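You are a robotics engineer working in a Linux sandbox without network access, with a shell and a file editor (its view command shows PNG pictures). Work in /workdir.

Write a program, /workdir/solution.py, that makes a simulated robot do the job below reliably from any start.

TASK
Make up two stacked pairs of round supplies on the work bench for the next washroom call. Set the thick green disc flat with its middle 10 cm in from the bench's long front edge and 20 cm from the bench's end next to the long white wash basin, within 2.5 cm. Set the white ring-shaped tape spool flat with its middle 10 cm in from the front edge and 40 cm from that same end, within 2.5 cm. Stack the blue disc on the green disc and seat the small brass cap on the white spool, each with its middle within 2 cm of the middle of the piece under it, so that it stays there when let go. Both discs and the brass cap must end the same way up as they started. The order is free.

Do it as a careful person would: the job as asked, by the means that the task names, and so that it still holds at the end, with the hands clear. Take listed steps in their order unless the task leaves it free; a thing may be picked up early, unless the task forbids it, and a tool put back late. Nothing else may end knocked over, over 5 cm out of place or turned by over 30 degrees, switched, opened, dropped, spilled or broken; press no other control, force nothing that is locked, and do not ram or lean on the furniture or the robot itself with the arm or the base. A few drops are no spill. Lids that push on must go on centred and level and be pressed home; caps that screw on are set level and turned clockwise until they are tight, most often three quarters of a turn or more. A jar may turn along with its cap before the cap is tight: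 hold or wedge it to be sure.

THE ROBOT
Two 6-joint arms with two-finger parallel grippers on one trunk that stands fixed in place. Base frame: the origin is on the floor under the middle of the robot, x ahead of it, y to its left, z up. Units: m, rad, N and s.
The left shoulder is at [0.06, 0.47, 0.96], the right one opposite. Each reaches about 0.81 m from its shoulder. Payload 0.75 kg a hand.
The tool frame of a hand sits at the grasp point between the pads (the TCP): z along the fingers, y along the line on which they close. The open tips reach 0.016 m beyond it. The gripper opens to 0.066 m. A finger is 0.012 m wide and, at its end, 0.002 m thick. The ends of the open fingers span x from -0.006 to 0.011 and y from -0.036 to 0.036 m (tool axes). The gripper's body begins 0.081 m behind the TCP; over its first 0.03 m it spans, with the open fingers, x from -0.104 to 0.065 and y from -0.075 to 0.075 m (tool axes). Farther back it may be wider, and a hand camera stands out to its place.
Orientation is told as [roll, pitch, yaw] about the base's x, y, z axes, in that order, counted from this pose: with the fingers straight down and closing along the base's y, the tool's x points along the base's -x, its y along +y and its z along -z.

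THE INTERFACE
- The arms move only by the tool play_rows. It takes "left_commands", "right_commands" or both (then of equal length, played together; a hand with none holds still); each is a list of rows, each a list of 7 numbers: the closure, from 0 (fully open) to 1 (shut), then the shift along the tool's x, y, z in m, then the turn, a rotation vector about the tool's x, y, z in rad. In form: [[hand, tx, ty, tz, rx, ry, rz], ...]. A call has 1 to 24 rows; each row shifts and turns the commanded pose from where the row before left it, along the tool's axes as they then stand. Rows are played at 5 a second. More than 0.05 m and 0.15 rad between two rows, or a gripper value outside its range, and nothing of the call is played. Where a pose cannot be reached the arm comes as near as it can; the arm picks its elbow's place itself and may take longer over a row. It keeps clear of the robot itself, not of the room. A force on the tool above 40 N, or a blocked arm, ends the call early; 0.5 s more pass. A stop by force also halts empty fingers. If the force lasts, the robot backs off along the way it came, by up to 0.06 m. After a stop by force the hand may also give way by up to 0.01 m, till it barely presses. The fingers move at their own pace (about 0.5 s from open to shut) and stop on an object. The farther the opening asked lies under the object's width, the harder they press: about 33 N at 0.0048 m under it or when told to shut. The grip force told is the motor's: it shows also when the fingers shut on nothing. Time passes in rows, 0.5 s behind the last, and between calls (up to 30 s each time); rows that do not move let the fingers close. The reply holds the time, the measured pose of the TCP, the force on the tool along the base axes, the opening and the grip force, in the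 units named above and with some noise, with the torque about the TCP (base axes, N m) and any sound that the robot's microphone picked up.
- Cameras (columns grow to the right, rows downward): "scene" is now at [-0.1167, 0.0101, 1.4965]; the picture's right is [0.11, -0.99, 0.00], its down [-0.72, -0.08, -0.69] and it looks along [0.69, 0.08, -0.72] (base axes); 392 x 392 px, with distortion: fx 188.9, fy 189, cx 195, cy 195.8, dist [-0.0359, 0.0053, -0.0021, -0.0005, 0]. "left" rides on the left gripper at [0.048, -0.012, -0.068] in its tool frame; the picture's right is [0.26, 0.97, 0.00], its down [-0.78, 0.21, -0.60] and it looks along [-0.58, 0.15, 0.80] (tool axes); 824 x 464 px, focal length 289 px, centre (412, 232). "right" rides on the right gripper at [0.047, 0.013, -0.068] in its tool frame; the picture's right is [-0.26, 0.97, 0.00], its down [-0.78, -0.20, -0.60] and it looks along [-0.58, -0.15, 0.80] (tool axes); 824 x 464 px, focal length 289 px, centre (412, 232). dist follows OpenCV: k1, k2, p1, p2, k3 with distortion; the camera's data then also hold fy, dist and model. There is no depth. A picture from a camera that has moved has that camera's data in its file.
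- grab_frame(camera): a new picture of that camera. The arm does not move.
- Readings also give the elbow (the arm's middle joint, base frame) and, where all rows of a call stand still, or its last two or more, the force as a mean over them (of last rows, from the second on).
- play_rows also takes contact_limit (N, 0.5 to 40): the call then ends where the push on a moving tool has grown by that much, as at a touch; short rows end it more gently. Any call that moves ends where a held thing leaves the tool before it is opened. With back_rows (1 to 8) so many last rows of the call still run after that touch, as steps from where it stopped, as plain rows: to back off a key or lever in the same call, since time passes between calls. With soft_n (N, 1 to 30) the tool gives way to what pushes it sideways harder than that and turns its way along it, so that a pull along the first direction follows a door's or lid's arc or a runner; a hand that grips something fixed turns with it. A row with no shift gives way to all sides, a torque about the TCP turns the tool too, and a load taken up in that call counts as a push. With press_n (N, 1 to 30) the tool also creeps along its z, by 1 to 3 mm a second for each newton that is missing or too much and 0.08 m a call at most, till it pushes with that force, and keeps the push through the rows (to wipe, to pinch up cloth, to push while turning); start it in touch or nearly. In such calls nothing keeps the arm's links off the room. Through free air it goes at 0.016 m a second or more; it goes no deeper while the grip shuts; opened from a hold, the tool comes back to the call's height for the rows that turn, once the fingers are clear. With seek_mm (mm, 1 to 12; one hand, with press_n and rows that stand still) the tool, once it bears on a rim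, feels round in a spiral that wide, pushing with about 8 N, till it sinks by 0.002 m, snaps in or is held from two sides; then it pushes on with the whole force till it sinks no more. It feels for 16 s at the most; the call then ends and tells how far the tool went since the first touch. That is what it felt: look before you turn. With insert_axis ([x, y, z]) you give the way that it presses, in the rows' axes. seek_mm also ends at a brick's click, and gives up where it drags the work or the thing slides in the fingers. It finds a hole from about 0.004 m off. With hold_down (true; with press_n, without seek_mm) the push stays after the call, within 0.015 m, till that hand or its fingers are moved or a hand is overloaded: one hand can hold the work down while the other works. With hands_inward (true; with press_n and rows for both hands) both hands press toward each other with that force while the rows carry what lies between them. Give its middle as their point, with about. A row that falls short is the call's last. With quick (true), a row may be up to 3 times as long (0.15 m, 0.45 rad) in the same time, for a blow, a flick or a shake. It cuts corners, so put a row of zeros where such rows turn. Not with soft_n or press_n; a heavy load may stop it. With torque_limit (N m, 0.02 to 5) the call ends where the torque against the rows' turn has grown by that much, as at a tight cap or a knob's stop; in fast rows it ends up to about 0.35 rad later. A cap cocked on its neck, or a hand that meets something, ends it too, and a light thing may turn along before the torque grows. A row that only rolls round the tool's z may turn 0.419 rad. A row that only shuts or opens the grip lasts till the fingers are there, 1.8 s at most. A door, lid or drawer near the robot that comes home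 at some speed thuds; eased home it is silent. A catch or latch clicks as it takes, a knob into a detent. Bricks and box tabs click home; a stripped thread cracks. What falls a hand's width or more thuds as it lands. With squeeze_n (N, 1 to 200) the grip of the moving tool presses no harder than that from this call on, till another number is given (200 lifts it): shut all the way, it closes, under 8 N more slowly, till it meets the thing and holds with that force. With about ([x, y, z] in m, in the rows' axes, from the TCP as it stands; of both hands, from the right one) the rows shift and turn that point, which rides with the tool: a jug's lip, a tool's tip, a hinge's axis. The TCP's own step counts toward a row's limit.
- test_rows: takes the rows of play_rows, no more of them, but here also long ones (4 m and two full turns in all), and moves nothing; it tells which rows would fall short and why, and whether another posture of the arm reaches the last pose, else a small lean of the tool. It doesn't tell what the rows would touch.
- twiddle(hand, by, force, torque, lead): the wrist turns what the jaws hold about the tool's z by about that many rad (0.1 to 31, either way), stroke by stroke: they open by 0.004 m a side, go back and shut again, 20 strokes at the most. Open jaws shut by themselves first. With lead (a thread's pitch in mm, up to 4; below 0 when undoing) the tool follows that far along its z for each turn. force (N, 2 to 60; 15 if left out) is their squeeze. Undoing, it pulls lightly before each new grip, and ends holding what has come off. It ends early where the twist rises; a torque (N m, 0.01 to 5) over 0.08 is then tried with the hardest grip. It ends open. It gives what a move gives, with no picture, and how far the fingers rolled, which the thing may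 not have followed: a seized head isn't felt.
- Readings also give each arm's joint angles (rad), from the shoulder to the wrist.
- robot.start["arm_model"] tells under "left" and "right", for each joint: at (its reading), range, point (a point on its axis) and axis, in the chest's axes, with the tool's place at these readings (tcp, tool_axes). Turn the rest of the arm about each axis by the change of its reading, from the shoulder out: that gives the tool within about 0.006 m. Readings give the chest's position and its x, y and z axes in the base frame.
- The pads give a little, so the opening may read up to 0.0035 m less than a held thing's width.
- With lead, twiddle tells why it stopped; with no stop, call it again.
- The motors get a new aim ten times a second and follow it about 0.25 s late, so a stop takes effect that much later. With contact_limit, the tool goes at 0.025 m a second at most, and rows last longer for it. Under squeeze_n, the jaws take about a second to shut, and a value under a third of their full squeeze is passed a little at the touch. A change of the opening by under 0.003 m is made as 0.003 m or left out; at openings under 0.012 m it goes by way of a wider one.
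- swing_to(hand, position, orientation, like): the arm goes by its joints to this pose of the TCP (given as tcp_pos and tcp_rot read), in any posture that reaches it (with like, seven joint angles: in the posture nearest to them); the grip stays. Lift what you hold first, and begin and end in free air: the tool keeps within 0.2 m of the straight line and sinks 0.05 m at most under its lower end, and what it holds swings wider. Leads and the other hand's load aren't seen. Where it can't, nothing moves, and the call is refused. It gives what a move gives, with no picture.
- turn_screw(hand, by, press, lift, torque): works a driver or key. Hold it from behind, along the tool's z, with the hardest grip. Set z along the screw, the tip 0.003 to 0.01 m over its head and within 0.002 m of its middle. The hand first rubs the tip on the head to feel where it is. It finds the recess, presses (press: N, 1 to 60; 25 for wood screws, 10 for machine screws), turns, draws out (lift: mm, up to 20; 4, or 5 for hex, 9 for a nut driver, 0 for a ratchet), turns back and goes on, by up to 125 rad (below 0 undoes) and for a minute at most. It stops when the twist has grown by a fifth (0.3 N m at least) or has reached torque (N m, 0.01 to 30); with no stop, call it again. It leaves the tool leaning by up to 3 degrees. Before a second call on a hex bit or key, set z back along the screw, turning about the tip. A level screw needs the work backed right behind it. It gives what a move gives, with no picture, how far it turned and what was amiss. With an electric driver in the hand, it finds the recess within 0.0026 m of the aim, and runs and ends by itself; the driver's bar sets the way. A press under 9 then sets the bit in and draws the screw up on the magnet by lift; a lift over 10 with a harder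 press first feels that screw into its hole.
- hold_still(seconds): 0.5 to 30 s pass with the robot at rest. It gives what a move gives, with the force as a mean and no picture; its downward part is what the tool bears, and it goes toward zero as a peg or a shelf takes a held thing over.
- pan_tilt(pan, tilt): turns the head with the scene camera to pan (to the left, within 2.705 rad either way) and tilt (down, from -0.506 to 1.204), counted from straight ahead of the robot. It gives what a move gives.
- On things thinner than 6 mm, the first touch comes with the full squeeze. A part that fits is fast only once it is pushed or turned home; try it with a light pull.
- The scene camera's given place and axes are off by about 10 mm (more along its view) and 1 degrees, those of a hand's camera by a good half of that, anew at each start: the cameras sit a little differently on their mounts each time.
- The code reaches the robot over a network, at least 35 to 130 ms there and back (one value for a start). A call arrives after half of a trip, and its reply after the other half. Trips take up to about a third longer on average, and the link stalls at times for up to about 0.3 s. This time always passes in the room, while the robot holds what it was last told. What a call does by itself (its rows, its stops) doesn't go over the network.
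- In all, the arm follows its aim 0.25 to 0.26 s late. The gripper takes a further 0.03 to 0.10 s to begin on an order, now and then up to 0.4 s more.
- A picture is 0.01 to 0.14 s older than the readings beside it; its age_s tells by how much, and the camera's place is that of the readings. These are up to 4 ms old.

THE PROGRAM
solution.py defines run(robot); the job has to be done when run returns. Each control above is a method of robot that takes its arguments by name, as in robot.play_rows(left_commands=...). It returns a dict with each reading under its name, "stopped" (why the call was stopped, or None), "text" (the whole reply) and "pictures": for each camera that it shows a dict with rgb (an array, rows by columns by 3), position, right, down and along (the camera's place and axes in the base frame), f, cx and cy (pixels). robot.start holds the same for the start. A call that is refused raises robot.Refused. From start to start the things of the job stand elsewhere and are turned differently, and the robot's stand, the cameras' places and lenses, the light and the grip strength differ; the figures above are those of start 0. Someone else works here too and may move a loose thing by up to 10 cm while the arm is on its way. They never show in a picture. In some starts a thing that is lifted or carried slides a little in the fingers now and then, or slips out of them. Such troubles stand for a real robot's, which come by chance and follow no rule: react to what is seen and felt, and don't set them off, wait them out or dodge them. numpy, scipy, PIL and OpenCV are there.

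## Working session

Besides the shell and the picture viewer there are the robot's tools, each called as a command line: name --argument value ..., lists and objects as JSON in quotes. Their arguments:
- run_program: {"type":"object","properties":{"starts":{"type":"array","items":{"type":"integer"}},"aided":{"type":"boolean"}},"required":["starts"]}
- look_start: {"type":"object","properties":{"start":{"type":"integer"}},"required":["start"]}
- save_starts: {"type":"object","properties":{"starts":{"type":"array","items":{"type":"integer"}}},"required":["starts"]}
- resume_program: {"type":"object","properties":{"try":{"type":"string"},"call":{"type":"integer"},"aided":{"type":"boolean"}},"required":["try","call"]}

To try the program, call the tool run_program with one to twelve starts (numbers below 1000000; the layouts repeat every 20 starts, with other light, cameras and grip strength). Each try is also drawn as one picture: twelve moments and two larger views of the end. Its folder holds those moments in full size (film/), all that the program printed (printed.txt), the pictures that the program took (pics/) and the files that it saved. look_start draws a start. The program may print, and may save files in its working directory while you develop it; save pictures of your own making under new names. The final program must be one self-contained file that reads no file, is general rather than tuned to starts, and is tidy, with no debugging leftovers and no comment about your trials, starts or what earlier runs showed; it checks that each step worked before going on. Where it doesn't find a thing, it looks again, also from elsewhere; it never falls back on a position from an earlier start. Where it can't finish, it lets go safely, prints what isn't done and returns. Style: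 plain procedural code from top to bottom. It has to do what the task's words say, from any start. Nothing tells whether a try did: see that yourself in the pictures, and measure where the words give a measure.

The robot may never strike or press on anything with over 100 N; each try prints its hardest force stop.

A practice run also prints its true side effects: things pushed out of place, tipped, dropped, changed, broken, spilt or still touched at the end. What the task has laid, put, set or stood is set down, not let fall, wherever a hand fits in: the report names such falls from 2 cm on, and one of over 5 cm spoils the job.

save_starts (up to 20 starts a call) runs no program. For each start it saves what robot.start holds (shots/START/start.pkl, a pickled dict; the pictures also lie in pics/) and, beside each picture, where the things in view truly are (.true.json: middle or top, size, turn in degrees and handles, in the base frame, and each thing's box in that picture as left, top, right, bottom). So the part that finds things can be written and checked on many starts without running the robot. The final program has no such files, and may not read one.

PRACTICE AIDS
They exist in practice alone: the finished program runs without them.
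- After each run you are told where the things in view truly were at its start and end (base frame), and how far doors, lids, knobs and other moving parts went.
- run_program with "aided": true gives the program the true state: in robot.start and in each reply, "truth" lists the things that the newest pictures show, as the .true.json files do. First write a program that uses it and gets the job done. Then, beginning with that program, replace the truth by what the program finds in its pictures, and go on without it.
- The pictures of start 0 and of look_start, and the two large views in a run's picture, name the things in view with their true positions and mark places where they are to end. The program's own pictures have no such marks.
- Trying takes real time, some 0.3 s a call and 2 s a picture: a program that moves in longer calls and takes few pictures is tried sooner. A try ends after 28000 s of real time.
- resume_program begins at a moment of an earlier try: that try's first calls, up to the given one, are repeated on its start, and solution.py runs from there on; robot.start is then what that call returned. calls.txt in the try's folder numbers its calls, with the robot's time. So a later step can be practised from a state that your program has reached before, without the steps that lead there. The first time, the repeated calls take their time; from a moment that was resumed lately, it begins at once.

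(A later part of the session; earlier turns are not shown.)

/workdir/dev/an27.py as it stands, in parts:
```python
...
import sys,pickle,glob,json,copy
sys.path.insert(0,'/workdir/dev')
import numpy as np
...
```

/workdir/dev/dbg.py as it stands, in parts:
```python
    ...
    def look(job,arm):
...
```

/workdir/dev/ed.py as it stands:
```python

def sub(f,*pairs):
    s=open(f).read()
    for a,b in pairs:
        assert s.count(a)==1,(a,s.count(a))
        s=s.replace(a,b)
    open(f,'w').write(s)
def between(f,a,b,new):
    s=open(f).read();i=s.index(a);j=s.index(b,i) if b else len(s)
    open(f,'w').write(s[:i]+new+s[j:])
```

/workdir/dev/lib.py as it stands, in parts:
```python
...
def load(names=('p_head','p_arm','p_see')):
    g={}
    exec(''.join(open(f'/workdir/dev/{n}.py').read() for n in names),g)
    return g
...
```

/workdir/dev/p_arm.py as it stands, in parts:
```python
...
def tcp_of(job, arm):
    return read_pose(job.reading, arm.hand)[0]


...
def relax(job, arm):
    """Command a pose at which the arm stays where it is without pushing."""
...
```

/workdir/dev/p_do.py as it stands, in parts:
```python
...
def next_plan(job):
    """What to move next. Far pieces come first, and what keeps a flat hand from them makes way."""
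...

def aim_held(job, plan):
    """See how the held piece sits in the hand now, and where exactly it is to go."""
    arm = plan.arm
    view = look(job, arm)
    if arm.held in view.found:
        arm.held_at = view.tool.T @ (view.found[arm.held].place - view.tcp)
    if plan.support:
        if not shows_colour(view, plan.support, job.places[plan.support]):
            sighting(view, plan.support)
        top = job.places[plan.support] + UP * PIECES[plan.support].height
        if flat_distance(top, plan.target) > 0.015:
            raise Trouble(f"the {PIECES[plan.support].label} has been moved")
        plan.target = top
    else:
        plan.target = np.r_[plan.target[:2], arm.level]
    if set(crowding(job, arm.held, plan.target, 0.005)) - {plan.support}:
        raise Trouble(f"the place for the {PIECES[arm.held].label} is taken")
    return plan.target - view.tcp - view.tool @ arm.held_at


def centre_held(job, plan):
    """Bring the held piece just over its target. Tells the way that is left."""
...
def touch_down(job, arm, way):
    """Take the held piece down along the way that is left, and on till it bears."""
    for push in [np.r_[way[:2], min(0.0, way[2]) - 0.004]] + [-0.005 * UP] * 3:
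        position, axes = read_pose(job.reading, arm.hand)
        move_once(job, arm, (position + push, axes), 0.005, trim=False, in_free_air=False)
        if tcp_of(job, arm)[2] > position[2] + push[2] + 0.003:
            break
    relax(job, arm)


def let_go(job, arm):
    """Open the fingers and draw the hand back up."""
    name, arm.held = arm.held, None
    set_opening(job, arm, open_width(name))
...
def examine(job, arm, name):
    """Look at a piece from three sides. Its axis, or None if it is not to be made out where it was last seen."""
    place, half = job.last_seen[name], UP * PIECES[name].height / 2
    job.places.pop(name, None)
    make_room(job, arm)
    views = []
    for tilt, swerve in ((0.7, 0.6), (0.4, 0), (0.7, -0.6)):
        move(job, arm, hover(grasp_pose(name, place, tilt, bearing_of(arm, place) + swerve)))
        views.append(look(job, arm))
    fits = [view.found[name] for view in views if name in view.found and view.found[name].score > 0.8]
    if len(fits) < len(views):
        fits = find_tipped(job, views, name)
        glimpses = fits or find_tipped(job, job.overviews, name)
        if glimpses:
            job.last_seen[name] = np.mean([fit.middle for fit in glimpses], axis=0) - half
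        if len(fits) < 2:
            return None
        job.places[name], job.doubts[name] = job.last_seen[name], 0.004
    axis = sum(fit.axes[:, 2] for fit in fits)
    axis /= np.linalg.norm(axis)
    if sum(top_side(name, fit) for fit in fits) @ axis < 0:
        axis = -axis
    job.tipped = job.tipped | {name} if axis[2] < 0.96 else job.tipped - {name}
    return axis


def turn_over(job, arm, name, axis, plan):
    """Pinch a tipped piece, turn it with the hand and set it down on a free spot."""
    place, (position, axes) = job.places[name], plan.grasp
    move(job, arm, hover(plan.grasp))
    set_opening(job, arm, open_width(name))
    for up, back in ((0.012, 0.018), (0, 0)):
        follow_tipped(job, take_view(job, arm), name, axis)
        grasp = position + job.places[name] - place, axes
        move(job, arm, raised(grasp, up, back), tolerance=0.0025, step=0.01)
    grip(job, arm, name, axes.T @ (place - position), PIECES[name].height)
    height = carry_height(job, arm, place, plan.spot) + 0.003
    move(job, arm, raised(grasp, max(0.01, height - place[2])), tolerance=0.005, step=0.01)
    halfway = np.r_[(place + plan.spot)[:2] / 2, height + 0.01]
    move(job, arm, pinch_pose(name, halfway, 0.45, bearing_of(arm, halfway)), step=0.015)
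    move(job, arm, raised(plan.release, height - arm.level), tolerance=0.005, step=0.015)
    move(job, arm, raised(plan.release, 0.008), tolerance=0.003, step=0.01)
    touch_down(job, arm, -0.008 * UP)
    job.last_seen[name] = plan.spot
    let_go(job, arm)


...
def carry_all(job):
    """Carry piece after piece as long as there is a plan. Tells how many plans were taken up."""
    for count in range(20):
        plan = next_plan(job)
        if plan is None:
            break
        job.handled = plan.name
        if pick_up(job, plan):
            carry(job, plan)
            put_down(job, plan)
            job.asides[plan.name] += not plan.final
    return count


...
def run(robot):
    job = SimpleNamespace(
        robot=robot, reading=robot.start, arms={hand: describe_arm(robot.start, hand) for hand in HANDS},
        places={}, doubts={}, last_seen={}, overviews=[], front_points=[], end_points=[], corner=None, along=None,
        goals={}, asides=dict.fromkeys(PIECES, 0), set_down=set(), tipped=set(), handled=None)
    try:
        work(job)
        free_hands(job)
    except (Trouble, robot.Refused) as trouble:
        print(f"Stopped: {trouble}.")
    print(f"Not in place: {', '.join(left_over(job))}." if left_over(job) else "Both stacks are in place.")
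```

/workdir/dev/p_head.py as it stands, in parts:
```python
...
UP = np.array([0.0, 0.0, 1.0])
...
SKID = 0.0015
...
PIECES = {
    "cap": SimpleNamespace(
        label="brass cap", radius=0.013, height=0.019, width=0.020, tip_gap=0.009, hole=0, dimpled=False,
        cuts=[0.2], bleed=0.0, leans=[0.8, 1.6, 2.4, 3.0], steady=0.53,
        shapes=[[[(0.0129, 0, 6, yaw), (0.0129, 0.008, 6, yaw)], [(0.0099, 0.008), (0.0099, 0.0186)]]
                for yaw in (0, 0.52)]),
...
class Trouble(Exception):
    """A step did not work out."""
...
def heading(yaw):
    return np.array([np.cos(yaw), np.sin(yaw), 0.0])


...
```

```bash
cd /workdir; grep -n "STOP" runs/030_start*/trace.txt | cut -c1-200; grep -h "^PLAN (" runs/030_start*/trace.txt | sed 's/array([^)]*)//g' | awk '{print $2,$3,$6,$8,$10,$11,$13}' | sort | head -70; grep -c . runs/030_start*/printed.txt; for s in 100 101 102 103 104 105 107 108 109; do cat runs/030_start$s/printed.txt; done
```

```text
runs/030_start100/trace.txt:31:   48.9 move r [596.9 -62.9 903.4]  err [-22.7 -97.4  -2.3] elb 1.41 j4 -0.0 j5 0.56 F [-0.2, 0.0, -0.8] op 0.0148 STOP stopped in row 7 (right hand): the held thing lef
runs/030_start104/trace.txt:40:   61.1 move r [595.5 -57.3 910.5]  err [-35.3 -52.1   1.1] elb 1.36 j4 0.0 j5 0.54 F [0.3, -0.9, -0.6] op 0.0056 STOP stopped in row 7 (right hand): the held thing left
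runs/030_start106/trace.txt:124:  188.1 move r [597.1 -67.  911.5]  err [-8.  11.8 -2.5] elb 0.99 j4 0.0 j5 0.70 F [-1.1, -0.9, -1.0] op 0.0 STOP stopped in row 7 (right hand): the held thing left the
runs/030_start106/trace.txt:159:  245.9 move l [592.9 -60.1 921.3] trim err [ 0.4  0.6 -6.5] elb 0.53 j4 0.0 j5 0.61 F [13.1, -12.6, 3.5] op 0.0409 STOP stopped in row 5 (left hand): the force on the 
runs/030_start106/trace.txt:163:  248.7 move l [592.9 -60.1 921.3]  err [ 1.1 -1.3 22.7] elb 0.52 j4 0.0 j5 0.62 F [-6.6, 6.3, -2.2] op 0.0409 STOP stopped in row 5 (left hand): the force on the tool 
runs/030_start106/trace.txt:172:  255.5 move l [591.  -58.  910.1] TOUCH [0.3 1.  5.5] err [ 3.  -1.6 23.4] elb 0.55 j4 0.0 j5 0.59 F [-14.3, 14.8, -4.1] op 0.0409 STOP stopped in row 6 (left hand): t
runs/030_start108/trace.txt:43:   59.3 move r [708.2 -93.8 896.6]  err [ -1.   -2.  -16.1] elb 0.66 j4 0.0 j5 0.48 F [17.2, 7.9, 0.8] op 0.0418 STOP stopped in row 4 (right hand): the force on the too
('blue', 'left', 'green', 50 -29 -45 10.9')
('blue', 'left', None, 30 -33 -43 0.7')
('blue', 'left', None, 35 -65 -43 4.9')
('blue', 'left', None, 40 -6 -43 5.8')
('blue', 'left', None, 45 -38 -42 5.2')
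('blue', 'left', None, 50 -36 -27 9.3')
('blue', 'right', 'green', 25 29 30 0.2')
('blue', 'right', 'green', 30 42 33 0.9')
('blue', 'right', 'green', 30 42 34 1.1')
('blue', 'right', 'green', 30 45 34 1.3')
('blue', 'right', 'green', 35 45 33 1.8')
('blue', 'right', 'green', 35 46 37 2.3')
('blue', 'right', 'green', 40 45 37 2.7')
('blue', 'right', 'green', 40 45 37 2.8')
('blue', 'right', 'green', 40 45 37 2.9')
('blue', 'right', 'green', 40 45 37 2.9')
('blue', 'right', None, 40 68 42 10.5')
('blue', 'right', None, 55 30 12 16.6')
('blue', 'right', None, 55 38 12 12.4')
('cap', 'left', 'spool', 25 -17 -31 0.2')
('cap', 'left', 'spool', 25 -21 -31 0.2')
('cap', 'left', 'spool', 25 -22 -31 0.5')
('cap', 'left', 'spool', 25 -22 -32 0.2')
('cap', 'left', 'spool', 25 -26 -31 0.2')
('cap', 'left', 'spool', 30 -31 -35 1.5')
('cap', 'left', 'spool', 35 -23 -35 1.6')
('cap', 'left', 'spool', 35 -31 -35 1.7')
('cap', 'left', 'spool', 35 -33 -35 1.5')
('cap', 'left', 'spool', 40 -37 -38 2.8')
('green', 'right', None, 25 13 30 0.2')
('green', 'right', None, 30 19 33 0.9')
('green', 'right', None, 30 22 33 0.8')
('green', 'right', None, 30 23 33 0.7')
('green', 'right', None, 30 25 33 0.7')
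('green', 'right', None, 35 25 37 1.8')
('green', 'right', None, 35 26 37 2.0')
('green', 'right', None, 35 28 37 2.1')
('green', 'right', None, 35 29 37 1.7')
('green', 'right', None, 35 29 37 2.0')
('green', 'right', None, 35 30 38 1.7')
('green', 'right', None, 35 33 38 1.6')
('green', 'right', None, 40 27 34 3.3')
('spool', 'left', None, 25 -15 -32 0.3')
('spool', 'left', None, 25 -20 -31 0.2')
('spool', 'left', None, 25 -6 -31 0.2')
('spool', 'left', None, 25 -6 -31 0.2')
('spool', 'left', None, 25 -7 -46 0.6')
('spool', 'left', None, 30 -14 -35 1.5')
('spool', 'left', None, 30 -22 -35 1.0')
('spool', 'left', None, 30 -23 -35 1.1')
('spool', 'left', None, 35 -10 -35 1.5')
('spool', 'left', None, 35 -27 -38 2.4')
runs/030_start100/printed.txt:2
runs/030_start101/printed.txt:1
runs/030_start102/printed.txt:1
runs/030_start103/printed.txt:1
runs/030_start104/printed.txt:2
runs/030_start105/printed.txt:1
runs/030_start106/printed.txt:3
runs/030_start107/printed.txt:1
runs/030_start108/printed.txt:1
runs/030_start109/printed.txt:1
Note: the green disc slipped out of the right hand.
Both stacks are in place.
Both stacks are in place.
Both stacks are in place.
Both stacks are in place.
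Note: the green disc slipped out of the right hand.
Both stacks are in place.
Both stacks are in place.
Both stacks are in place.
Both stacks are in place.
Both stacks are in place.
```

```bash
cd /workdir; cp -r dev/p_*.py dev/bak4/ 2>/dev/null; mkdir -p dev/bak5; cp dev/p_*.py dev/bak5/; cat > /tmp/e1.py <<'E'
import sys;sys.path.insert(0,'/workdir/dev')
from ed import sub
sub('/workdir/dev/p_do.py',
('''    """Take the held piece down along the way that is left, and on till it bears."""
    for push in''','''    """Take the held piece down along the way that is left, and on till it bears. Tells how much too high it stays."""
    lowest = tcp_of(job, arm)[2] + way[2]
    for push in'''),
('''            break
    relax(job, arm)


def let_go''','''            break
    relax(job, arm)
    return tcp_of(job, arm)[2] - lowest


def let_go'''),
('''    aim_held(job, plan)
    for _ in range(3):
        touch_down(job, arm, centre_held(job, plan) - SKID * heading(plan.yaw_down))
        if not (plan.support and PIECES[plan.support].hole) or np.hypot(*aim_held(job, plan)[:2]) < 0.003:
            break
''','''    over_hole = plan.support and PIECES[plan.support].hole
    aim_held(job, plan)
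    for _ in range(3):
        bears = touch_down(job, arm, centre_held(job, plan) - SKID * heading(plan.yaw_down)) < 0.007
        if bears and (not over_hole or np.hypot(*aim_held(job, plan)[:2]) < 0.003):
            break
    if not bears:
        raise Trouble(f"the {PIECES[name].label} does not come down on its place")
'''),
('''    touch_down(job, arm, -0.008 * UP)
''','''    if touch_down(job, arm, -0.008 * UP) > 0.015:
        raise Trouble(f"the {PIECES[name].label} does not come down on the bench")
'''),
('''    for count in range(20):
        plan = next_plan(job)''','''    job.asides = dict.fromkeys(PIECES, 0)
    for count in range(20):
        plan = next_plan(job)'''),
('''goals={}, asides=dict.fromkeys(PIECES, 0), set_down''','''goals={}, asides={}, set_down'''),
('''((0.7, 0.6), (0.4, 0), (0.7, -0.6))''','''((0.7, 0.6), (0.5, 0), (0.7, -0.6))'''),
)
E
python3 /tmp/e1.py; dev/build.sh; cat dev/build.sh dev/build_hook.sh dev/hook_drop.py
```

```text
1434 solution.py
#!/bin/bash
cd /workdir
if [ "$1" = final ]; then cat dev/p_head.py dev/p_arm.py dev/p_see.py dev/p_do.py > solution.py
else cat dev/p_head.py dev/p_arm.py dev/p_see.py dev/p_do.py dev/dbg.py > solution.py; fi
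python3 -c "import solution" && wc -l solution.py; rm -rf __pycache__
#!/bin/bash
cd /workdir
(cat dev/p_head.py dev/p_arm.py dev/p_see.py dev/p_do.py; echo "SEED,NCAP,NBLUE=$1,$2,$3"; cat dev/hook_drop.py dev/dbg.py) > solution.py
python3 -c "import solution" && wc -l solution.py; rm -rf __pycache__

# ---- test hook: let the upper piece fall near its support a few times
_put_down=put_down;_rng=[];_drops={'cap':NCAP,'blue':NBLUE}
STACKS=STACKS if NBLUE and NCAP else STACKS[1:] if NCAP else STACKS[:1]
def left_over(job): return [n for s in STACKS for n in s[:2] if not (job.goals and finished(job,n))]
def stacked(job,lower,upper,_s=stacked): return _drops[upper]==0 and _s(job,lower,upper)
def put_down(job,plan):
    if plan.support and _drops[plan.name]>0:
        _drops[plan.name]-=1;arm=plan.arm
        if not _rng: _rng.append(np.random.default_rng(SEED+int(1e4*abs(job.robot.start['left_tcp_pos'][0]))))
        g=_rng[0]
        r=g.uniform(*((0.021,0.028) if g.uniform()<.65 else (0.001,0.005))) if plan.name=='cap' else g.uniform(.027,.036)
        off=r*heading(g.uniform(0,6.28))
        axes=tool_axes(plan.tilt,plan.yaw_down)
        if r<.01: axes=turn(0.45*heading(plan.yaw_down+np.pi/2+g.uniform(-1.5,1.5))*(1 if plan.tilt>.6 else -1))@axes
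        move(job,arm,(plan.target+off+UP*0.014-axes@arm.held_at,axes),tolerance=0.005,step=0.01)
        print('DROP',plan.name,off*1e3)
        set_opening(job,arm,FULL_OPENING);arm.least_opening=1;check_grip(job,arm)
    _put_down(job,plan)
def survey(job,_survey=survey):
    global VIEWPOINTS
    if job.corner is not None: VIEWPOINTS=VIEWPOINTS[:2]
    _survey(job)
```

run_program --starts '[106,110,111,112,113,114,115,116,117,118,119]' --aided true

```text
start 106: the program ran to its end; ended at 232 s after 150 calls; force stops 0; side effects: none; picture: runs/031_start106/film.png
truly, at the start (base frame, m): rim block middle [0.651, -0.147, 0.871], turned 32.0 degrees; thread tape spool middle [0.572, 0.341, 0.867], turned 94.0 degrees; cistern tablet middle [0.535, 0.161, 0.869], turned -39.0 degrees; brass stop end middle [0.55, 0.276, 0.869], turned -30.0 degrees; strength tester pen middle [0.782, 0.222, 0.869], turned -90.0 degrees; mixing beaker middle [0.827, 0.36, 0.918], turned -90.0 degrees; furred drain grate middle [0.792, 0.46, 0.862], turned 180.0 degrees
truly, at the end (base frame, m): rim block middle [0.599, -0.059, 0.871], turned 40.0 degrees; thread tape spool middle [0.602, 0.143, 0.867], turned 83.0 degrees; cistern tablet middle [0.6, -0.06, 0.891], turned -57.0 degrees; brass stop end middle [0.601, 0.144, 0.884], turned -39.0 degrees
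truly, parts that move: kitchen scale tare button slides from 0 (shut) to 2 (open) mm: -0 at the start, -0 to -0 on the way, -0 at the end; floor cleaner trigger turns from 0 (shut) to 20 (open) degrees: -0 at the start, -0 to -0 on the way, -0 at the end; glass cleaner trigger turns from 0 (shut) to 20 (open) degrees: -0 at the start, -0 to -0 on the way, -0 at the end; scrubber on-off key slides from 0 (shut) to 4 (open) mm: -0 at the start, -0 to -0 on the way, -0 at the end
Both stacks are in place.

start 110: the program ran to its end; ended at 237 s after 147 calls; force stops 0; side effects: none; picture: runs/031_start110/film.png
truly, at the start (base frame, m): rim block middle [0.629, -0.309, 0.871], turned 49.0 degrees; thread tape spool middle [0.553, 0.171, 0.867], turned -110.0 degrees; cistern tablet middle [0.639, -0.082, 0.869], turned -32.0 degrees; brass stop end middle [0.564, 0.099, 0.869], turned 154.0 degrees
truly, at the end (base frame, m): rim block middle [0.598, -0.157, 0.871], turned 62.0 degrees; thread tape spool middle [0.598, 0.043, 0.867], turned -116.0 degrees; cistern tablet middle [0.597, -0.158, 0.891], turned -50.0 degrees; brass stop end middle [0.597, 0.043, 0.884], turned 163.0 degrees
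truly, parts that move: floor cleaner trigger turns from 0 (shut) to 20 (open) degrees: -0 at the start, -0 to -0 on the way, -0 at the end; kitchen scale tare button slides from 0 (shut) to 2 (open) mm: -0 at the start, -0 to -0 on the way, -0 at the end; glass cleaner trigger turns from 0 (shut) to 20 (open) degrees: -0 at the start, -0 to -0 on the way, -0 at the end; sprayer relief button slides from 0 (shut) to 4 (open) mm: -0 at the start, -0 to -0 on the way, -0 at the end
Note: the green disc is not where it was.
Both stacks are in place.

start 111: the program ran to its end; ended at 264 s after 167 calls; force stops 0; side effects: none; picture: runs/031_start111/film.png
truly, at the start (base frame, m): rim block middle [0.536, -0.174, 0.871], turned 99.0 degrees; thread tape spool middle [0.577, 0.373, 0.867], turned -62.0 degrees; cistern tablet middle [0.678, 0.056, 0.869], turned -30.0 degrees; brass stop end middle [0.57, 0.28, 0.869], turned -168.0 degrees
truly, at the end (base frame, m): rim block middle [0.607, -0.064, 0.871], turned 96.0 degrees; thread tape spool middle [0.605, 0.148, 0.867], turned -84.0 degrees; cistern tablet middle [0.609, -0.064, 0.891], turned -61.0 degrees; brass stop end middle [0.606, 0.148, 0.884], turned -179.0 degrees
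truly, parts that move: kitchen scale tare button slides from 0 (shut) to 2 (open) mm: -0 at the start, -0 to -0 on the way, -0 at the end; floor cleaner trigger turns from 0 (shut) to 20 (open) degrees: -0 at the start, -0 to -0 on the way, -0 at the end; glass cleaner trigger turns from 0 (shut) to 20 (open) degrees: -0 at the start, -0 to -0 on the way, -0 at the end; scrubber on-off key slides from 0 (shut) to 4 (open) mm: -0 at the start, -0 to -0 on the way, -0 at the end
Both stacks are in place.

start 112: the program ran to its end; ended at 305 s after 183 calls; force stops 0; side effects: none; picture: runs/031_start112/film.png
truly, at the start (base frame, m): rim block middle [0.533, -0.206, 0.871], turned -1.0 degrees; work bench top [0.877, 0.5, 0.86], turned -90.0 degrees; thread tape spool middle [0.557, 0.353, 0.867], turned 170.0 degrees; cistern tablet middle [0.601, -0.048, 0.869], turned -175.0 degrees; brass stop end middle [0.574, 0.202, 0.869], turned 150.0 degrees
truly, at the end (base frame, m): rim block middle [0.598, -0.111, 0.871], turned 6.0 degrees; thread tape spool middle [0.599, 0.093, 0.867], turned 146.0 degrees; cistern tablet middle [0.597, -0.11, 0.891], turned -178.0 degrees; brass stop end middle [0.602, 0.1, 0.884], turned 144.0 degrees
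truly, parts that move: floor cleaner trigger turns from 0 (shut) to 20 (open) degrees: -0 at the start, -0 to -0 on the way, -0 at the end; kitchen scale tare button slides from 0 (shut) to 2 (open) mm: -0 at the start, -0 to -0 on the way, -0 at the end; scrubber brush turns from 0 (shut) to 360 (open) degrees: 0 at the start, 0 to 0 on the way, 0 at the end; scrubber on-off key slides from 0 (shut) to 4 (open) mm: -0 at the start, -0 to -0 on the way, -0 at the end; glass cleaner trigger turns from 0 (shut) to 20 (open) degrees: -0 at the start, -0 to -0 on the way, -0 at the end
Note: the green disc slipped out of the right hand.
Both stacks are in place.

start 113: the program ran to its end; ended at 217 s after 134 calls; force stops 0; side effects: none; picture: runs/031_start113/film.png
truly, at the start (base frame, m): rim block middle [0.6, -0.166, 0.871], turned -58.0 degrees; thread tape spool middle [0.569, 0.253, 0.867], turned -80.0 degrees; cistern tablet middle [0.549, 0.029, 0.869], turned 106.0 degrees; brass stop end middle [0.552, 0.14, 0.869], turned 177.0 degrees
truly, at the end (base frame, m): rim block middle [0.605, -0.12, 0.871], turned -46.0 degrees; thread tape spool middle [0.598, 0.086, 0.867], turned -120.0 degrees; cistern tablet middle [0.605, -0.118, 0.891], turned 93.0 degrees; brass stop end middle [0.592, 0.076, 0.884], turned 176.0 degrees
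truly, parts that move: kitchen scale tare button slides from 0 (shut) to 2 (open) mm: -0 at the start, -0 to -0 on the way, -0 at the end; floor cleaner trigger turns from 0 (shut) to 20 (open) degrees: -0 at the start, -0 to -0 on the way, -0 at the end; glass cleaner trigger turns from 0 (shut) to 20 (open) degrees: -0 at the start, -0 to -0 on the way, -0 at the end
Both stacks are in place.

start 114: the program ran to its end; ended at 209 s after 128 calls; force stops 0; side effects: none; picture: runs/031_start114/film.png
truly, at the start (base frame, m): rim block middle [0.65, -0.179, 0.871], turned -117.0 degrees; thread tape spool middle [0.543, 0.266, 0.867], turned -92.0 degrees; cistern tablet middle [0.575, -0.022, 0.869], turned 70.0 degrees; brass stop end middle [0.533, 0.189, 0.869], turned 64.0 degrees
truly, at the end (base frame, m): rim block middle [0.596, -0.111, 0.871], turned -109.0 degrees; thread tape spool middle [0.598, 0.085, 0.867], turned -102.0 degrees; cistern tablet middle [0.596, -0.11, 0.891], turned 63.0 degrees; brass stop end middle [0.597, 0.084, 0.884], turned 60.0 degrees
truly, parts that move: floor cleaner trigger turns from 0 (shut) to 20 (open) degrees: -0 at the start, -0 to -0 on the way, -0 at the end; kitchen scale tare button slides from 0 (shut) to 2 (open) mm: -0 at the start, -0 to -0 on the way, -0 at the end; glass cleaner trigger turns from 0 (shut) to 20 (open) degrees: -0 at the start, -0 to -0 on the way, -0 at the end
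Both stacks are in place.

start 115: the program ran to its end; ended at 208 s after 125 calls; force stops 0; side effects: none; picture: runs/031_start115/film.png
truly, at the start (base frame, m): rim block middle [0.558, -0.205, 0.871], turned 71.0 degrees; thread tape spool middle [0.551, 0.333, 0.867], turned -134.0 degrees; cistern tablet middle [0.57, 0.02, 0.869], turned 166.0 degrees; brass stop end middle [0.545, 0.166, 0.869], turned 8.0 degrees
truly, at the end (base frame, m): rim block middle [0.597, -0.109, 0.871], turned 77.0 degrees; thread tape spool middle [0.6, 0.091, 0.867], turned -147.0 degrees; cistern tablet middle [0.595, -0.108, 0.891], turned 156.0 degrees; brass stop end middle [0.601, 0.091, 0.884], turned 4.0 degrees
truly, parts that move: floor cleaner trigger turns from 0 (shut) to 20 (open) degrees: -0 at the start, -0 to -0 on the way, -0 at the end; kitchen scale tare button slides from 0 (shut) to 2 (open) mm: -0 at the start, -0 to -0 on the way, -0 at the end; glass cleaner trigger turns from 0 (shut) to 20 (open) degrees: -0 at the start, -0 to -0 on the way, -0 at the end; scrubber on-off key slides from 0 (shut) to 4 (open) mm: -0 at the start, -0 to -0 on the way, -0 at the end
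Both stacks are in place.

start 116: the program ran to its end; ended at 204 s after 125 calls; force stops 0; side effects: none; picture: runs/031_start116/film.png
truly, at the start (base frame, m): rim block middle [0.559, -0.25, 0.871], turned 174.0 degrees; thread tape spool middle [0.552, 0.2, 0.867], turned -98.0 degrees; cistern tablet middle [0.531, -0.028, 0.869], turned -109.0 degrees; brass stop end middle [0.556, 0.146, 0.869], turned -52.0 degrees
truly, at the end (base frame, m): rim block middle [0.601, -0.11, 0.871], turned -176.0 degrees; thread tape spool middle [0.599, 0.088, 0.867], turned -104.0 degrees; cistern tablet middle [0.602, -0.109, 0.891], turned -118.0 degrees; brass stop end middle [0.605, 0.095, 0.884], turned -51.0 degrees
truly, parts that move: floor cleaner trigger turns from 0 (shut) to 20 (open) degrees: -0 at the start, -0 to -0 on the way, -0 at the end; kitchen scale tare button slides from 0 (shut) to 2 (open) mm: -0 at the start, -0 to -0 on the way, -0 at the end; glass cleaner trigger turns from 0 (shut) to 20 (open) degrees: -0 at the start, -0 to -0 on the way, -0 at the end
Both stacks are in place.

start 117: the program ran to its end; ended at 240 s after 152 calls; force stops 0; side effects: none; picture: runs/031_start117/film.png
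truly, at the start (base frame, m): rim block middle [0.642, -0.261, 0.871], turned -16.0 degrees; thread tape spool middle [0.552, 0.288, 0.867], turned 4.0 degrees; cistern tablet middle [0.656, -0.046, 0.869], turned 90.0 degrees; brass stop end middle [0.546, 0.135, 0.869], turned -114.0 degrees
truly, at the end (base frame, m): rim block middle [0.606, -0.114, 0.871], turned -2.0 degrees; thread tape spool middle [0.602, 0.086, 0.867], turned -12.0 degrees; cistern tablet middle [0.605, -0.114, 0.891], turned 89.0 degrees; brass stop end middle [0.603, 0.086, 0.884], turned -115.0 degrees
truly, parts that move: floor cleaner trigger turns from 0 (shut) to 20 (open) degrees: -0 at the start, -0 to -0 on the way, -0 at the end; kitchen scale tare button slides from 0 (shut) to 2 (open) mm: -0 at the start, -0 to -0 on the way, -0 at the end; glass cleaner trigger turns from 0 (shut) to 20 (open) degrees: -0 at the start, -0 to -0 on the way, -0 at the end
Both stacks are in place.

start 118: the program ran to its end; ended at 245 s after 149 calls; force stops 0; side effects: none; picture: runs/031_start118/film.png
truly, at the start (base frame, m): rim block middle [0.645, -0.162, 0.871], turned 168.0 degrees; thread tape spool middle [0.569, 0.359, 0.867], turned 153.0 degrees; cistern tablet middle [0.613, 0.056, 0.869], turned -5.0 degrees; brass stop end middle [0.542, 0.271, 0.869], turned 133.0 degrees
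truly, at the end (base frame, m): rim block middle [0.601, -0.059, 0.871], turned 178.0 degrees; thread tape spool middle [0.6, 0.142, 0.867], turned 135.0 degrees; cistern tablet middle [0.603, -0.059, 0.891], turned -4.0 degrees; brass stop end middle [0.602, 0.14, 0.884], turned 124.0 degrees
truly, parts that move: kitchen scale tare button slides from 0 (shut) to 2 (open) mm: -0 at the start, -0 to -0 on the way, -0 at the end; floor cleaner trigger turns from 0 (shut) to 20 (open) degrees: -0 at the start, -0 to -0 on the way, -0 at the end; glass cleaner trigger turns from 0 (shut) to 20 (open) degrees: -0 at the start, -0 to -0 on the way, -0 at the end; scrubber on-off key slides from 0 (shut) to 4 (open) mm: -0 at the start, -0 to -0 on the way, -0 at the end
Both stacks are in place.

start 119: the program ran to its end; ended at 223 s after 136 calls; force stops 0; side effects: none; picture: runs/031_start119/film.png
truly, at the start (base frame, m): rim block middle [0.533, -0.165, 0.871], turned 35.0 degrees; thread tape spool middle [0.535, 0.321, 0.867], turned 114.0 degrees; cistern tablet middle [0.524, -0.062, 0.869], turned 119.0 degrees; brass stop end middle [0.55, 0.21, 0.869], turned 100.0 degrees; strength tester pen middle [0.782, 0.172, 0.869], turned -90.0 degrees
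truly, at the end (base frame, m): rim block middle [0.6, -0.106, 0.871], turned 36.0 degrees; thread tape spool middle [0.606, 0.09, 0.867], turned 95.0 degrees; cistern tablet middle [0.599, -0.106, 0.891], turned 111.0 degrees; brass stop end middle [0.604, 0.092, 0.885], turned 97.0 degrees
truly, parts that move: floor cleaner trigger turns from 0 (shut) to 20 (open) degrees: -0 at the start, -0 to -0 on the way, -0 at the end; kitchen scale tare button slides from 0 (shut) to 2 (open) mm: -0 at the start, -0 to -0 on the way, -0 at the end; glass cleaner trigger turns from 0 (shut) to 20 (open) degrees: -0 at the start, -0 to -0 on the way, -0 at the end; scrubber on-off key slides from 0 (shut) to 4 (open) mm: -0 at the start, -0 to -0 on the way, -0 at the end
Both stacks are in place.
```

```bash
cd /workdir; grep -n "bench" runs/031_start113/trace.txt runs/017_start13/trace.txt; python3 - <<'E'
import json,glob
for s in range(20):
    for f in glob.glob(f'shots/{s}/**/*.true.json',recursive=True):
        d=json.load(open(f))
        d=d if isinstance(d,list) else d.get('things',d)
        for t in d:
            if 'bench' in t['name'] or 'basin' in t['name']: print(s,f[-25:],t['name'],{k:v for k,v in t.items() if k in('centre','top','size','yaw')})
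E
```

```text
runs/031_start113/trace.txt:7:        bench [501.7] [] {}
runs/031_start113/trace.txt:11:        bench [501.7 504. ] [-368.] {'green': array([ 604. , -167.7,  865.2]), 'spool': array([602.9,  32.3, 865.2])}
runs/031_start113/trace.txt:15:        bench [501.7 504.  497.5] [-368.] {'green': array([ 604. , -167.7,  865.6]), 'spool': array([602.6,  32.3, 865.6])}
runs/031_start113/trace.txt:19:        bench [501.7 504.  497.5 504.5] [-368.  -258.4] {'green': array([ 605. , -112.6,  865.2]), 'spool': array([602.2,  87.4, 865.2])}
runs/017_start13/trace.txt:7:        bench [496.9] [] {}
runs/017_start13/trace.txt:11:        bench [496.9 501.1] [-253.9] {'green': array([600. , -53.5, 866.1]), 'spool': array([598. , 146.5, 866.1])}
runs/017_start13/trace.txt:15:        bench [496.9 501.1 502.2] [-253.9] {'green': array([601.1, -53.9, 864.1]), 'spool': array([601.1, 146.1, 864.1])}
runs/017_start13/trace.txt:19:        bench [496.9 501.1 502.2] [-253.9] {'green': array([601.1, -53.9, 864.1]), 'spool': array([601.1, 146.1, 864.1])}
runs/017_start13/trace.txt:23:        bench [496.9 501.1 502.2 502.2] [-253.9] {'green': array([601.3, -54. , 864.1]), 'spool': array([601.6, 146. , 864.1])}
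runs/017_start13/trace.txt:27:        bench [496.9 501.1 502.2 502.2 500.1] [-253.9 -247.9] {'green': array([600.7, -51. , 864.1]), 'spool': array([601. , 149. , 864.1])}
5 /pics/000_scene.true.json work bench {'top': [0.877, 0.5, 0.86], 'size': [1.58, 0.72], 'yaw': -90.0}
5 /pics/000_right.true.json work bench {'top': [0.877, 0.5, 0.86], 'size': [1.58, 0.72], 'yaw': -90.0}
5 5/pics/000_left.true.json work bench {'top': [0.877, 0.5, 0.86], 'size': [1.58, 0.72], 'yaw': -90.0}
7 /pics/000_scene.true.json work bench {'top': [0.877, 0.5, 0.86], 'size': [1.58, 0.72], 'yaw': -90.0}
7 /pics/000_right.true.json work bench {'top': [0.877, 0.5, 0.86], 'size': [1.58, 0.72], 'yaw': -90.0}
7 7/pics/000_left.true.json work bench {'top': [0.877, 0.5, 0.86], 'size': [1.58, 0.72], 'yaw': -90.0}
19 /pics/000_scene.true.json work bench {'top': [0.877, 0.5, 0.86], 'size': [1.58, 0.72], 'yaw': -90.0}
19 /pics/000_right.true.json work bench {'top': [0.877, 0.5, 0.86], 'size': [1.58, 0.72], 'yaw': -90.0}
19 9/pics/000_left.true.json work bench {'top': [0.877, 0.5, 0.86], 'size': [1.58, 0.72], 'yaw': -90.0}
```

View /workdir/runs/031_start113/film.png

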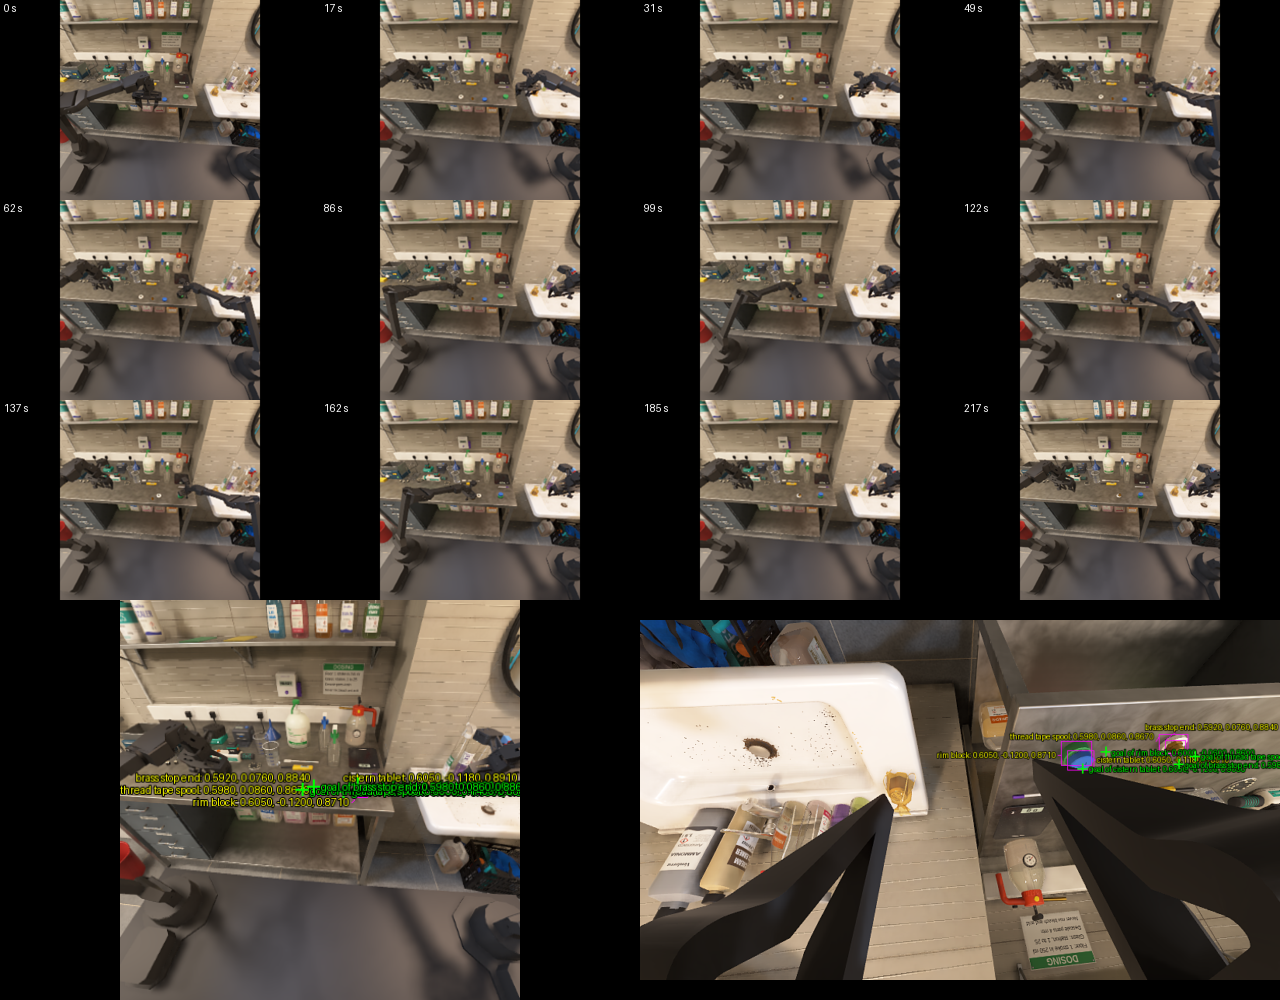

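```bash
cd /workdir; cat dev/lib.py | head -40; cat dev/an17.py; grep -h "bench" runs/03*_start*/trace.txt | sed 's/{.*//' | awk 'NF>4' | tail -60 | sort | uniq | head -80; python3 - <<'E'
import pickle,cv2,numpy as np
L=pickle.load(open('runs/031_start113/log.pkl','rb'))
cv2.imwrite('/tmp/a.png',np.vstack([L[1]['p']['rgb'],L[3]['p']['rgb']])[...,::-1])
E
```

```text
import pickle,sys,time,glob,json
import numpy as np
def load(names=('p_head','p_arm','p_see')):
    g={}
    exec(''.join(open(f'/workdir/dev/{n}.py').read() for n in names),g)
    return g
NM={'rim block':'green','cistern tablet':'blue','thread tape spool':'spool','brass stop end':'cap'}
np.set_printoptions(precision=1,suppress=True,linewidth=220)
import sys,pickle
sys.path.insert(0,'/workdir/dev')
import numpy as np, cv2
from lib import load
from types import SimpleNamespace
S=SimpleNamespace(**load())
from types import SimpleNamespace
def replay(run,i):
    L=pickle.load(open(f'/workdir/runs/{run}/log.pkl','rb'))[i]
    arm,reading,places,doubts,last_seen,corner,along=pickle.loads(L['pre'])[:7]
    class R:
        def grab_frame(s,camera): return {'pictures':{camera:L['p']}}
    job=SimpleNamespace(robot=R(),reading=reading,places=places,doubts=doubts,last_seen=last_seen,corner=corner,along=along,arms={arm.hand:arm})
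    return job,arm,S.look(job,arm),L['T']
def crop(v,name,Z=4,H=70):
    f=v.found[name];c=S.project(v,f.place+S.UP*.008).astype(int)
    im=cv2.copyMakeBorder(v.picture['rgb'],H,H,H,H,cv2.BORDER_CONSTANT)[c[1]:c[1]+2*H,c[0]:c[0]+2*H]
    im=cv2.resize(im,None,fx=Z,fy=Z,interpolation=cv2.INTER_CUBIC)
    for n,f in v.found.items():
        for p in S.project(v,S.outline(v,n,f.shape,f.place,f.axes)[0]):
            q=(p-c+H+.5)*Z
            cv2.circle(im,(int(q[0]),int(q[1])),1,(255,0,255) if n=='cap' else (0,255,255),-1)
    return im
if __name__=='__main__':
    ims=[]
    for run,idx in(('009_start8',(33,35,36,38)),('009_start11',(37,39,40,42))):
        ims.append(np.hstack([crop(replay(run,i)[2],'cap',3,70) for i in idx]))
    cv2.imwrite('/tmp/a.png',np.vstack(ims)[...,::-1])
        bench [498.5 501.7 498.7 505.6] [-259.1 -261.4] 
        bench [498.5 501.7 498.7] [-259.1] 
        bench [499. 501. 503. 500.] [-310.6 -314.1] 
        bench [499. 501. 503.] [-310.6] 
        bench [501.1 505.6 502.6 500.6] [-304.5 -311.3] 
        bench [501.1 505.6 502.6] [-304.5] 
        bench [501.5 500.5 502.1 500.1] [-356.  -358.4] 
        bench [501.5 500.5 502.1] [-356.] 
        bench [501.7 504.  497.5 504.5] [-368.  -258.4] 
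        bench [501.7 504.  497.5] [-368.] 
        bench [501.7 504. ] [-368.] 
        bench [502.  503.5 503.5 499.8] [-356.  -358.6] 
        bench [502.  503.5 503.5] [-356.] 
        bench [502.2 502.2 496.6 505.6] [-263.  -262.3] 
        bench [502.2 502.2 496.6] [-263.] 
        bench [503.1 502.1 503.2 506.2] [-263.1 -262.2] 
        bench [503.1 502.1 503.2] [-263.1] 
        bench [503.6 506.5 502.7 506.2 503.2 509.4] [-316.7 -316.4] 
        bench [503.6 506.5 502.7 506.2 503.2] [-316.7] 
        bench [503.6 506.5 502.7 506.2] [-316.7] 
        bench [503.6 506.5 502.7] [-316.7] 
        bench [503.7 500.7 501.1 503.1] [-257.  -259.9] 
        bench [503.7 500.7 501.1] [-257.] 
        bench [504.1 506.1 500.9 504.9] [-304.1 -312.6] 
        bench [504.1 506.1 500.9] [-304.1] 
        bench [505.1 501.1 509.9 499.9] [-312.7 -314.1] 
        bench [505.1 501.1 509.9] [-312.7] 
        bench [505.1 506.3 500.3 502.9 504.9 504.3] [-255.8 -253. ] 
        bench [505.1 506.3 500.3 502.9 504.9] [-255.8] 
        bench [505.1 506.3 500.3 502.9] [-255.8] 
        bench [505.1 506.3 500.3] [-255.8] 
        bench [505.6 502.6 506.6 502.6] [-256.1 -260.1] 
        bench [505.6 502.6 506.6] [-256.1] 
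        bench [505.9 494.4 507.4 500.9 504.9 499.7] [-253.9 -251.9] 
        bench [505.9 494.4 507.4 500.9 504.9] [-253.9] 
        bench [505.9 494.4 507.4 500.9] [-253.9] 
        bench [505.9 494.4 507.4] [-253.9] 
        bench [506.  502.8 506.7 505.7] [-311.  -313.6] 
        bench [506.  502.8 506.7] [-311.] 
        bench [506.7 500.1 506.1 500.4 495.4] [-307.6 -311.6] 
        bench [506.7 500.1 506.1 500.4] [-307.6 -311.6] 
        bench [506.7 500.1 506.1] [-307.6] 
        bench [507.1 509.1 507.1 503.1] [-311.1 -313.1] 
        bench [507.1 509.1 507.1] [-311.1] 
        bench [507.5 500.5 507.7 504.7] [-260.4 -262.2] 
        bench [507.5 500.5 507.7] [-260.4] 
        bench [507.6 504.3 502.5 500.5] [-301.5 -310.5] 
        bench [507.6 504.3 502.5] [-301.5] 
        bench [508.  504.  510.3] [-307.6 -313.4] 
        bench [508.  504.  510.3] [-307.6] 
```

View /tmp/a.png

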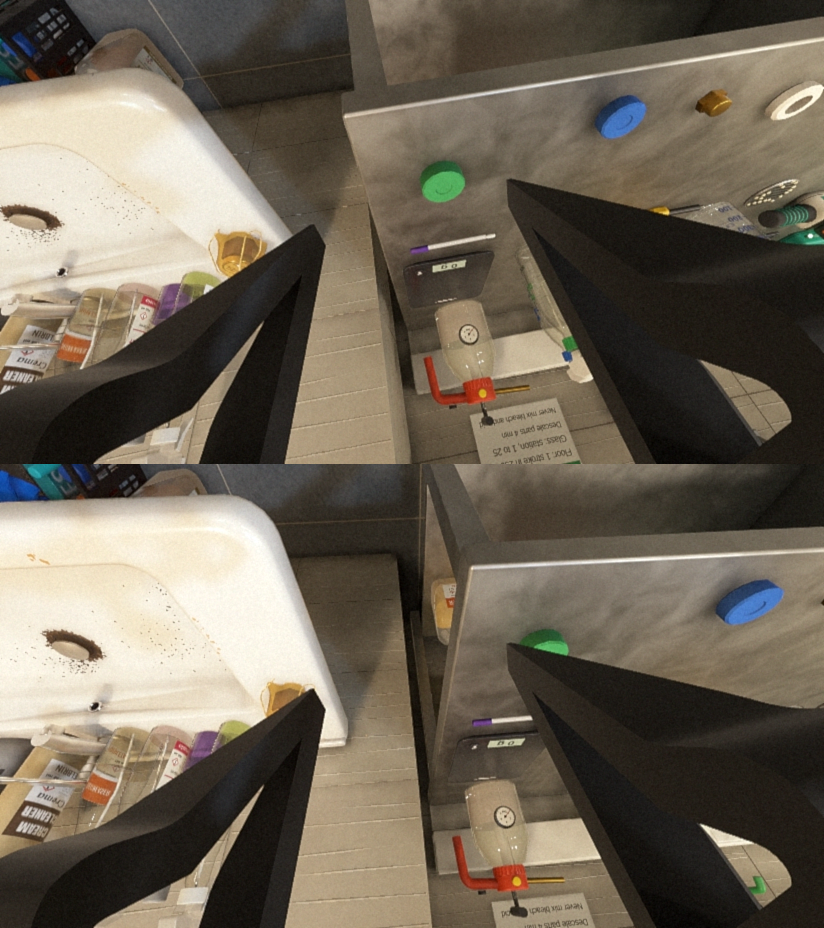

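```bash
cd /workdir; cat > dev/an32.py <<'E'
# edge-strength profiles toward the bench's end and front, in all stored overviews
import sys,pickle,glob,re,os
sys.path.insert(0,'/workdir/dev')
import numpy as np, cv2
from lib import load
from types import SimpleNamespace
S=SimpleNamespace(**load())
END={k:-.26 for k in(0,3,4,6,9,11,13,18)};END.update({k:-.31 for k in(1,5,7,8,12,14,15,16,17,19)});END.update({2:-.36,10:-.36})
out=[]
for run in sorted(glob.glob('/workdir/runs/0*_start*')):
    if int(run.split('/')[-1][:3])<17 or not os.path.exists(run+'/log.pkl'): continue
    tr=open(run+'/trace.txt').read().split('\n');n=sum('bench [' in t for t in tr)
    L=pickle.load(open(run+'/log.pkl','rb'));s=int(run.split('start')[-1])
    views=[]
    for l in L[:n]:
        arm,reading,places,doubts,last_seen,corner,along=pickle.loads(l['pre'])[:7]
        class R:
            def grab_frame(s,camera): return {'pictures':{camera:l['p']}}
        job=SimpleNamespace(robot=R(),reading=reading,places=places,doubts=doubts,last_seen=last_seen,corner=corner,along=along,arms={arm.hand:arm})
        v=S.look(job,arm);v.maps=None;v.found=None;v.hidden=v.hidden.astype(np.uint8);v.fingers=v.fingers.astype(np.uint8)
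        views.append((arm.hand,v,dict(job.places)))
    out.append((run[-12:],END[s%20],views));print(run,n,flush=True)
pickle.dump(out,open('/tmp/overviews.pkl','wb'))
E
time python3 dev/an32.py | tail -5; ls -la /tmp/overviews.pkl
```

```text
/workdir/runs/031_start115 4
/workdir/runs/031_start116 4
/workdir/runs/031_start117 4
/workdir/runs/031_start118 4
/workdir/runs/031_start119 6
-rw-r--r-- 1 agent agent 759411305 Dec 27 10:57 /tmp/overviews.pkl
real	4m5.797s
user	3m38.156s
sys	0m27.948s
```

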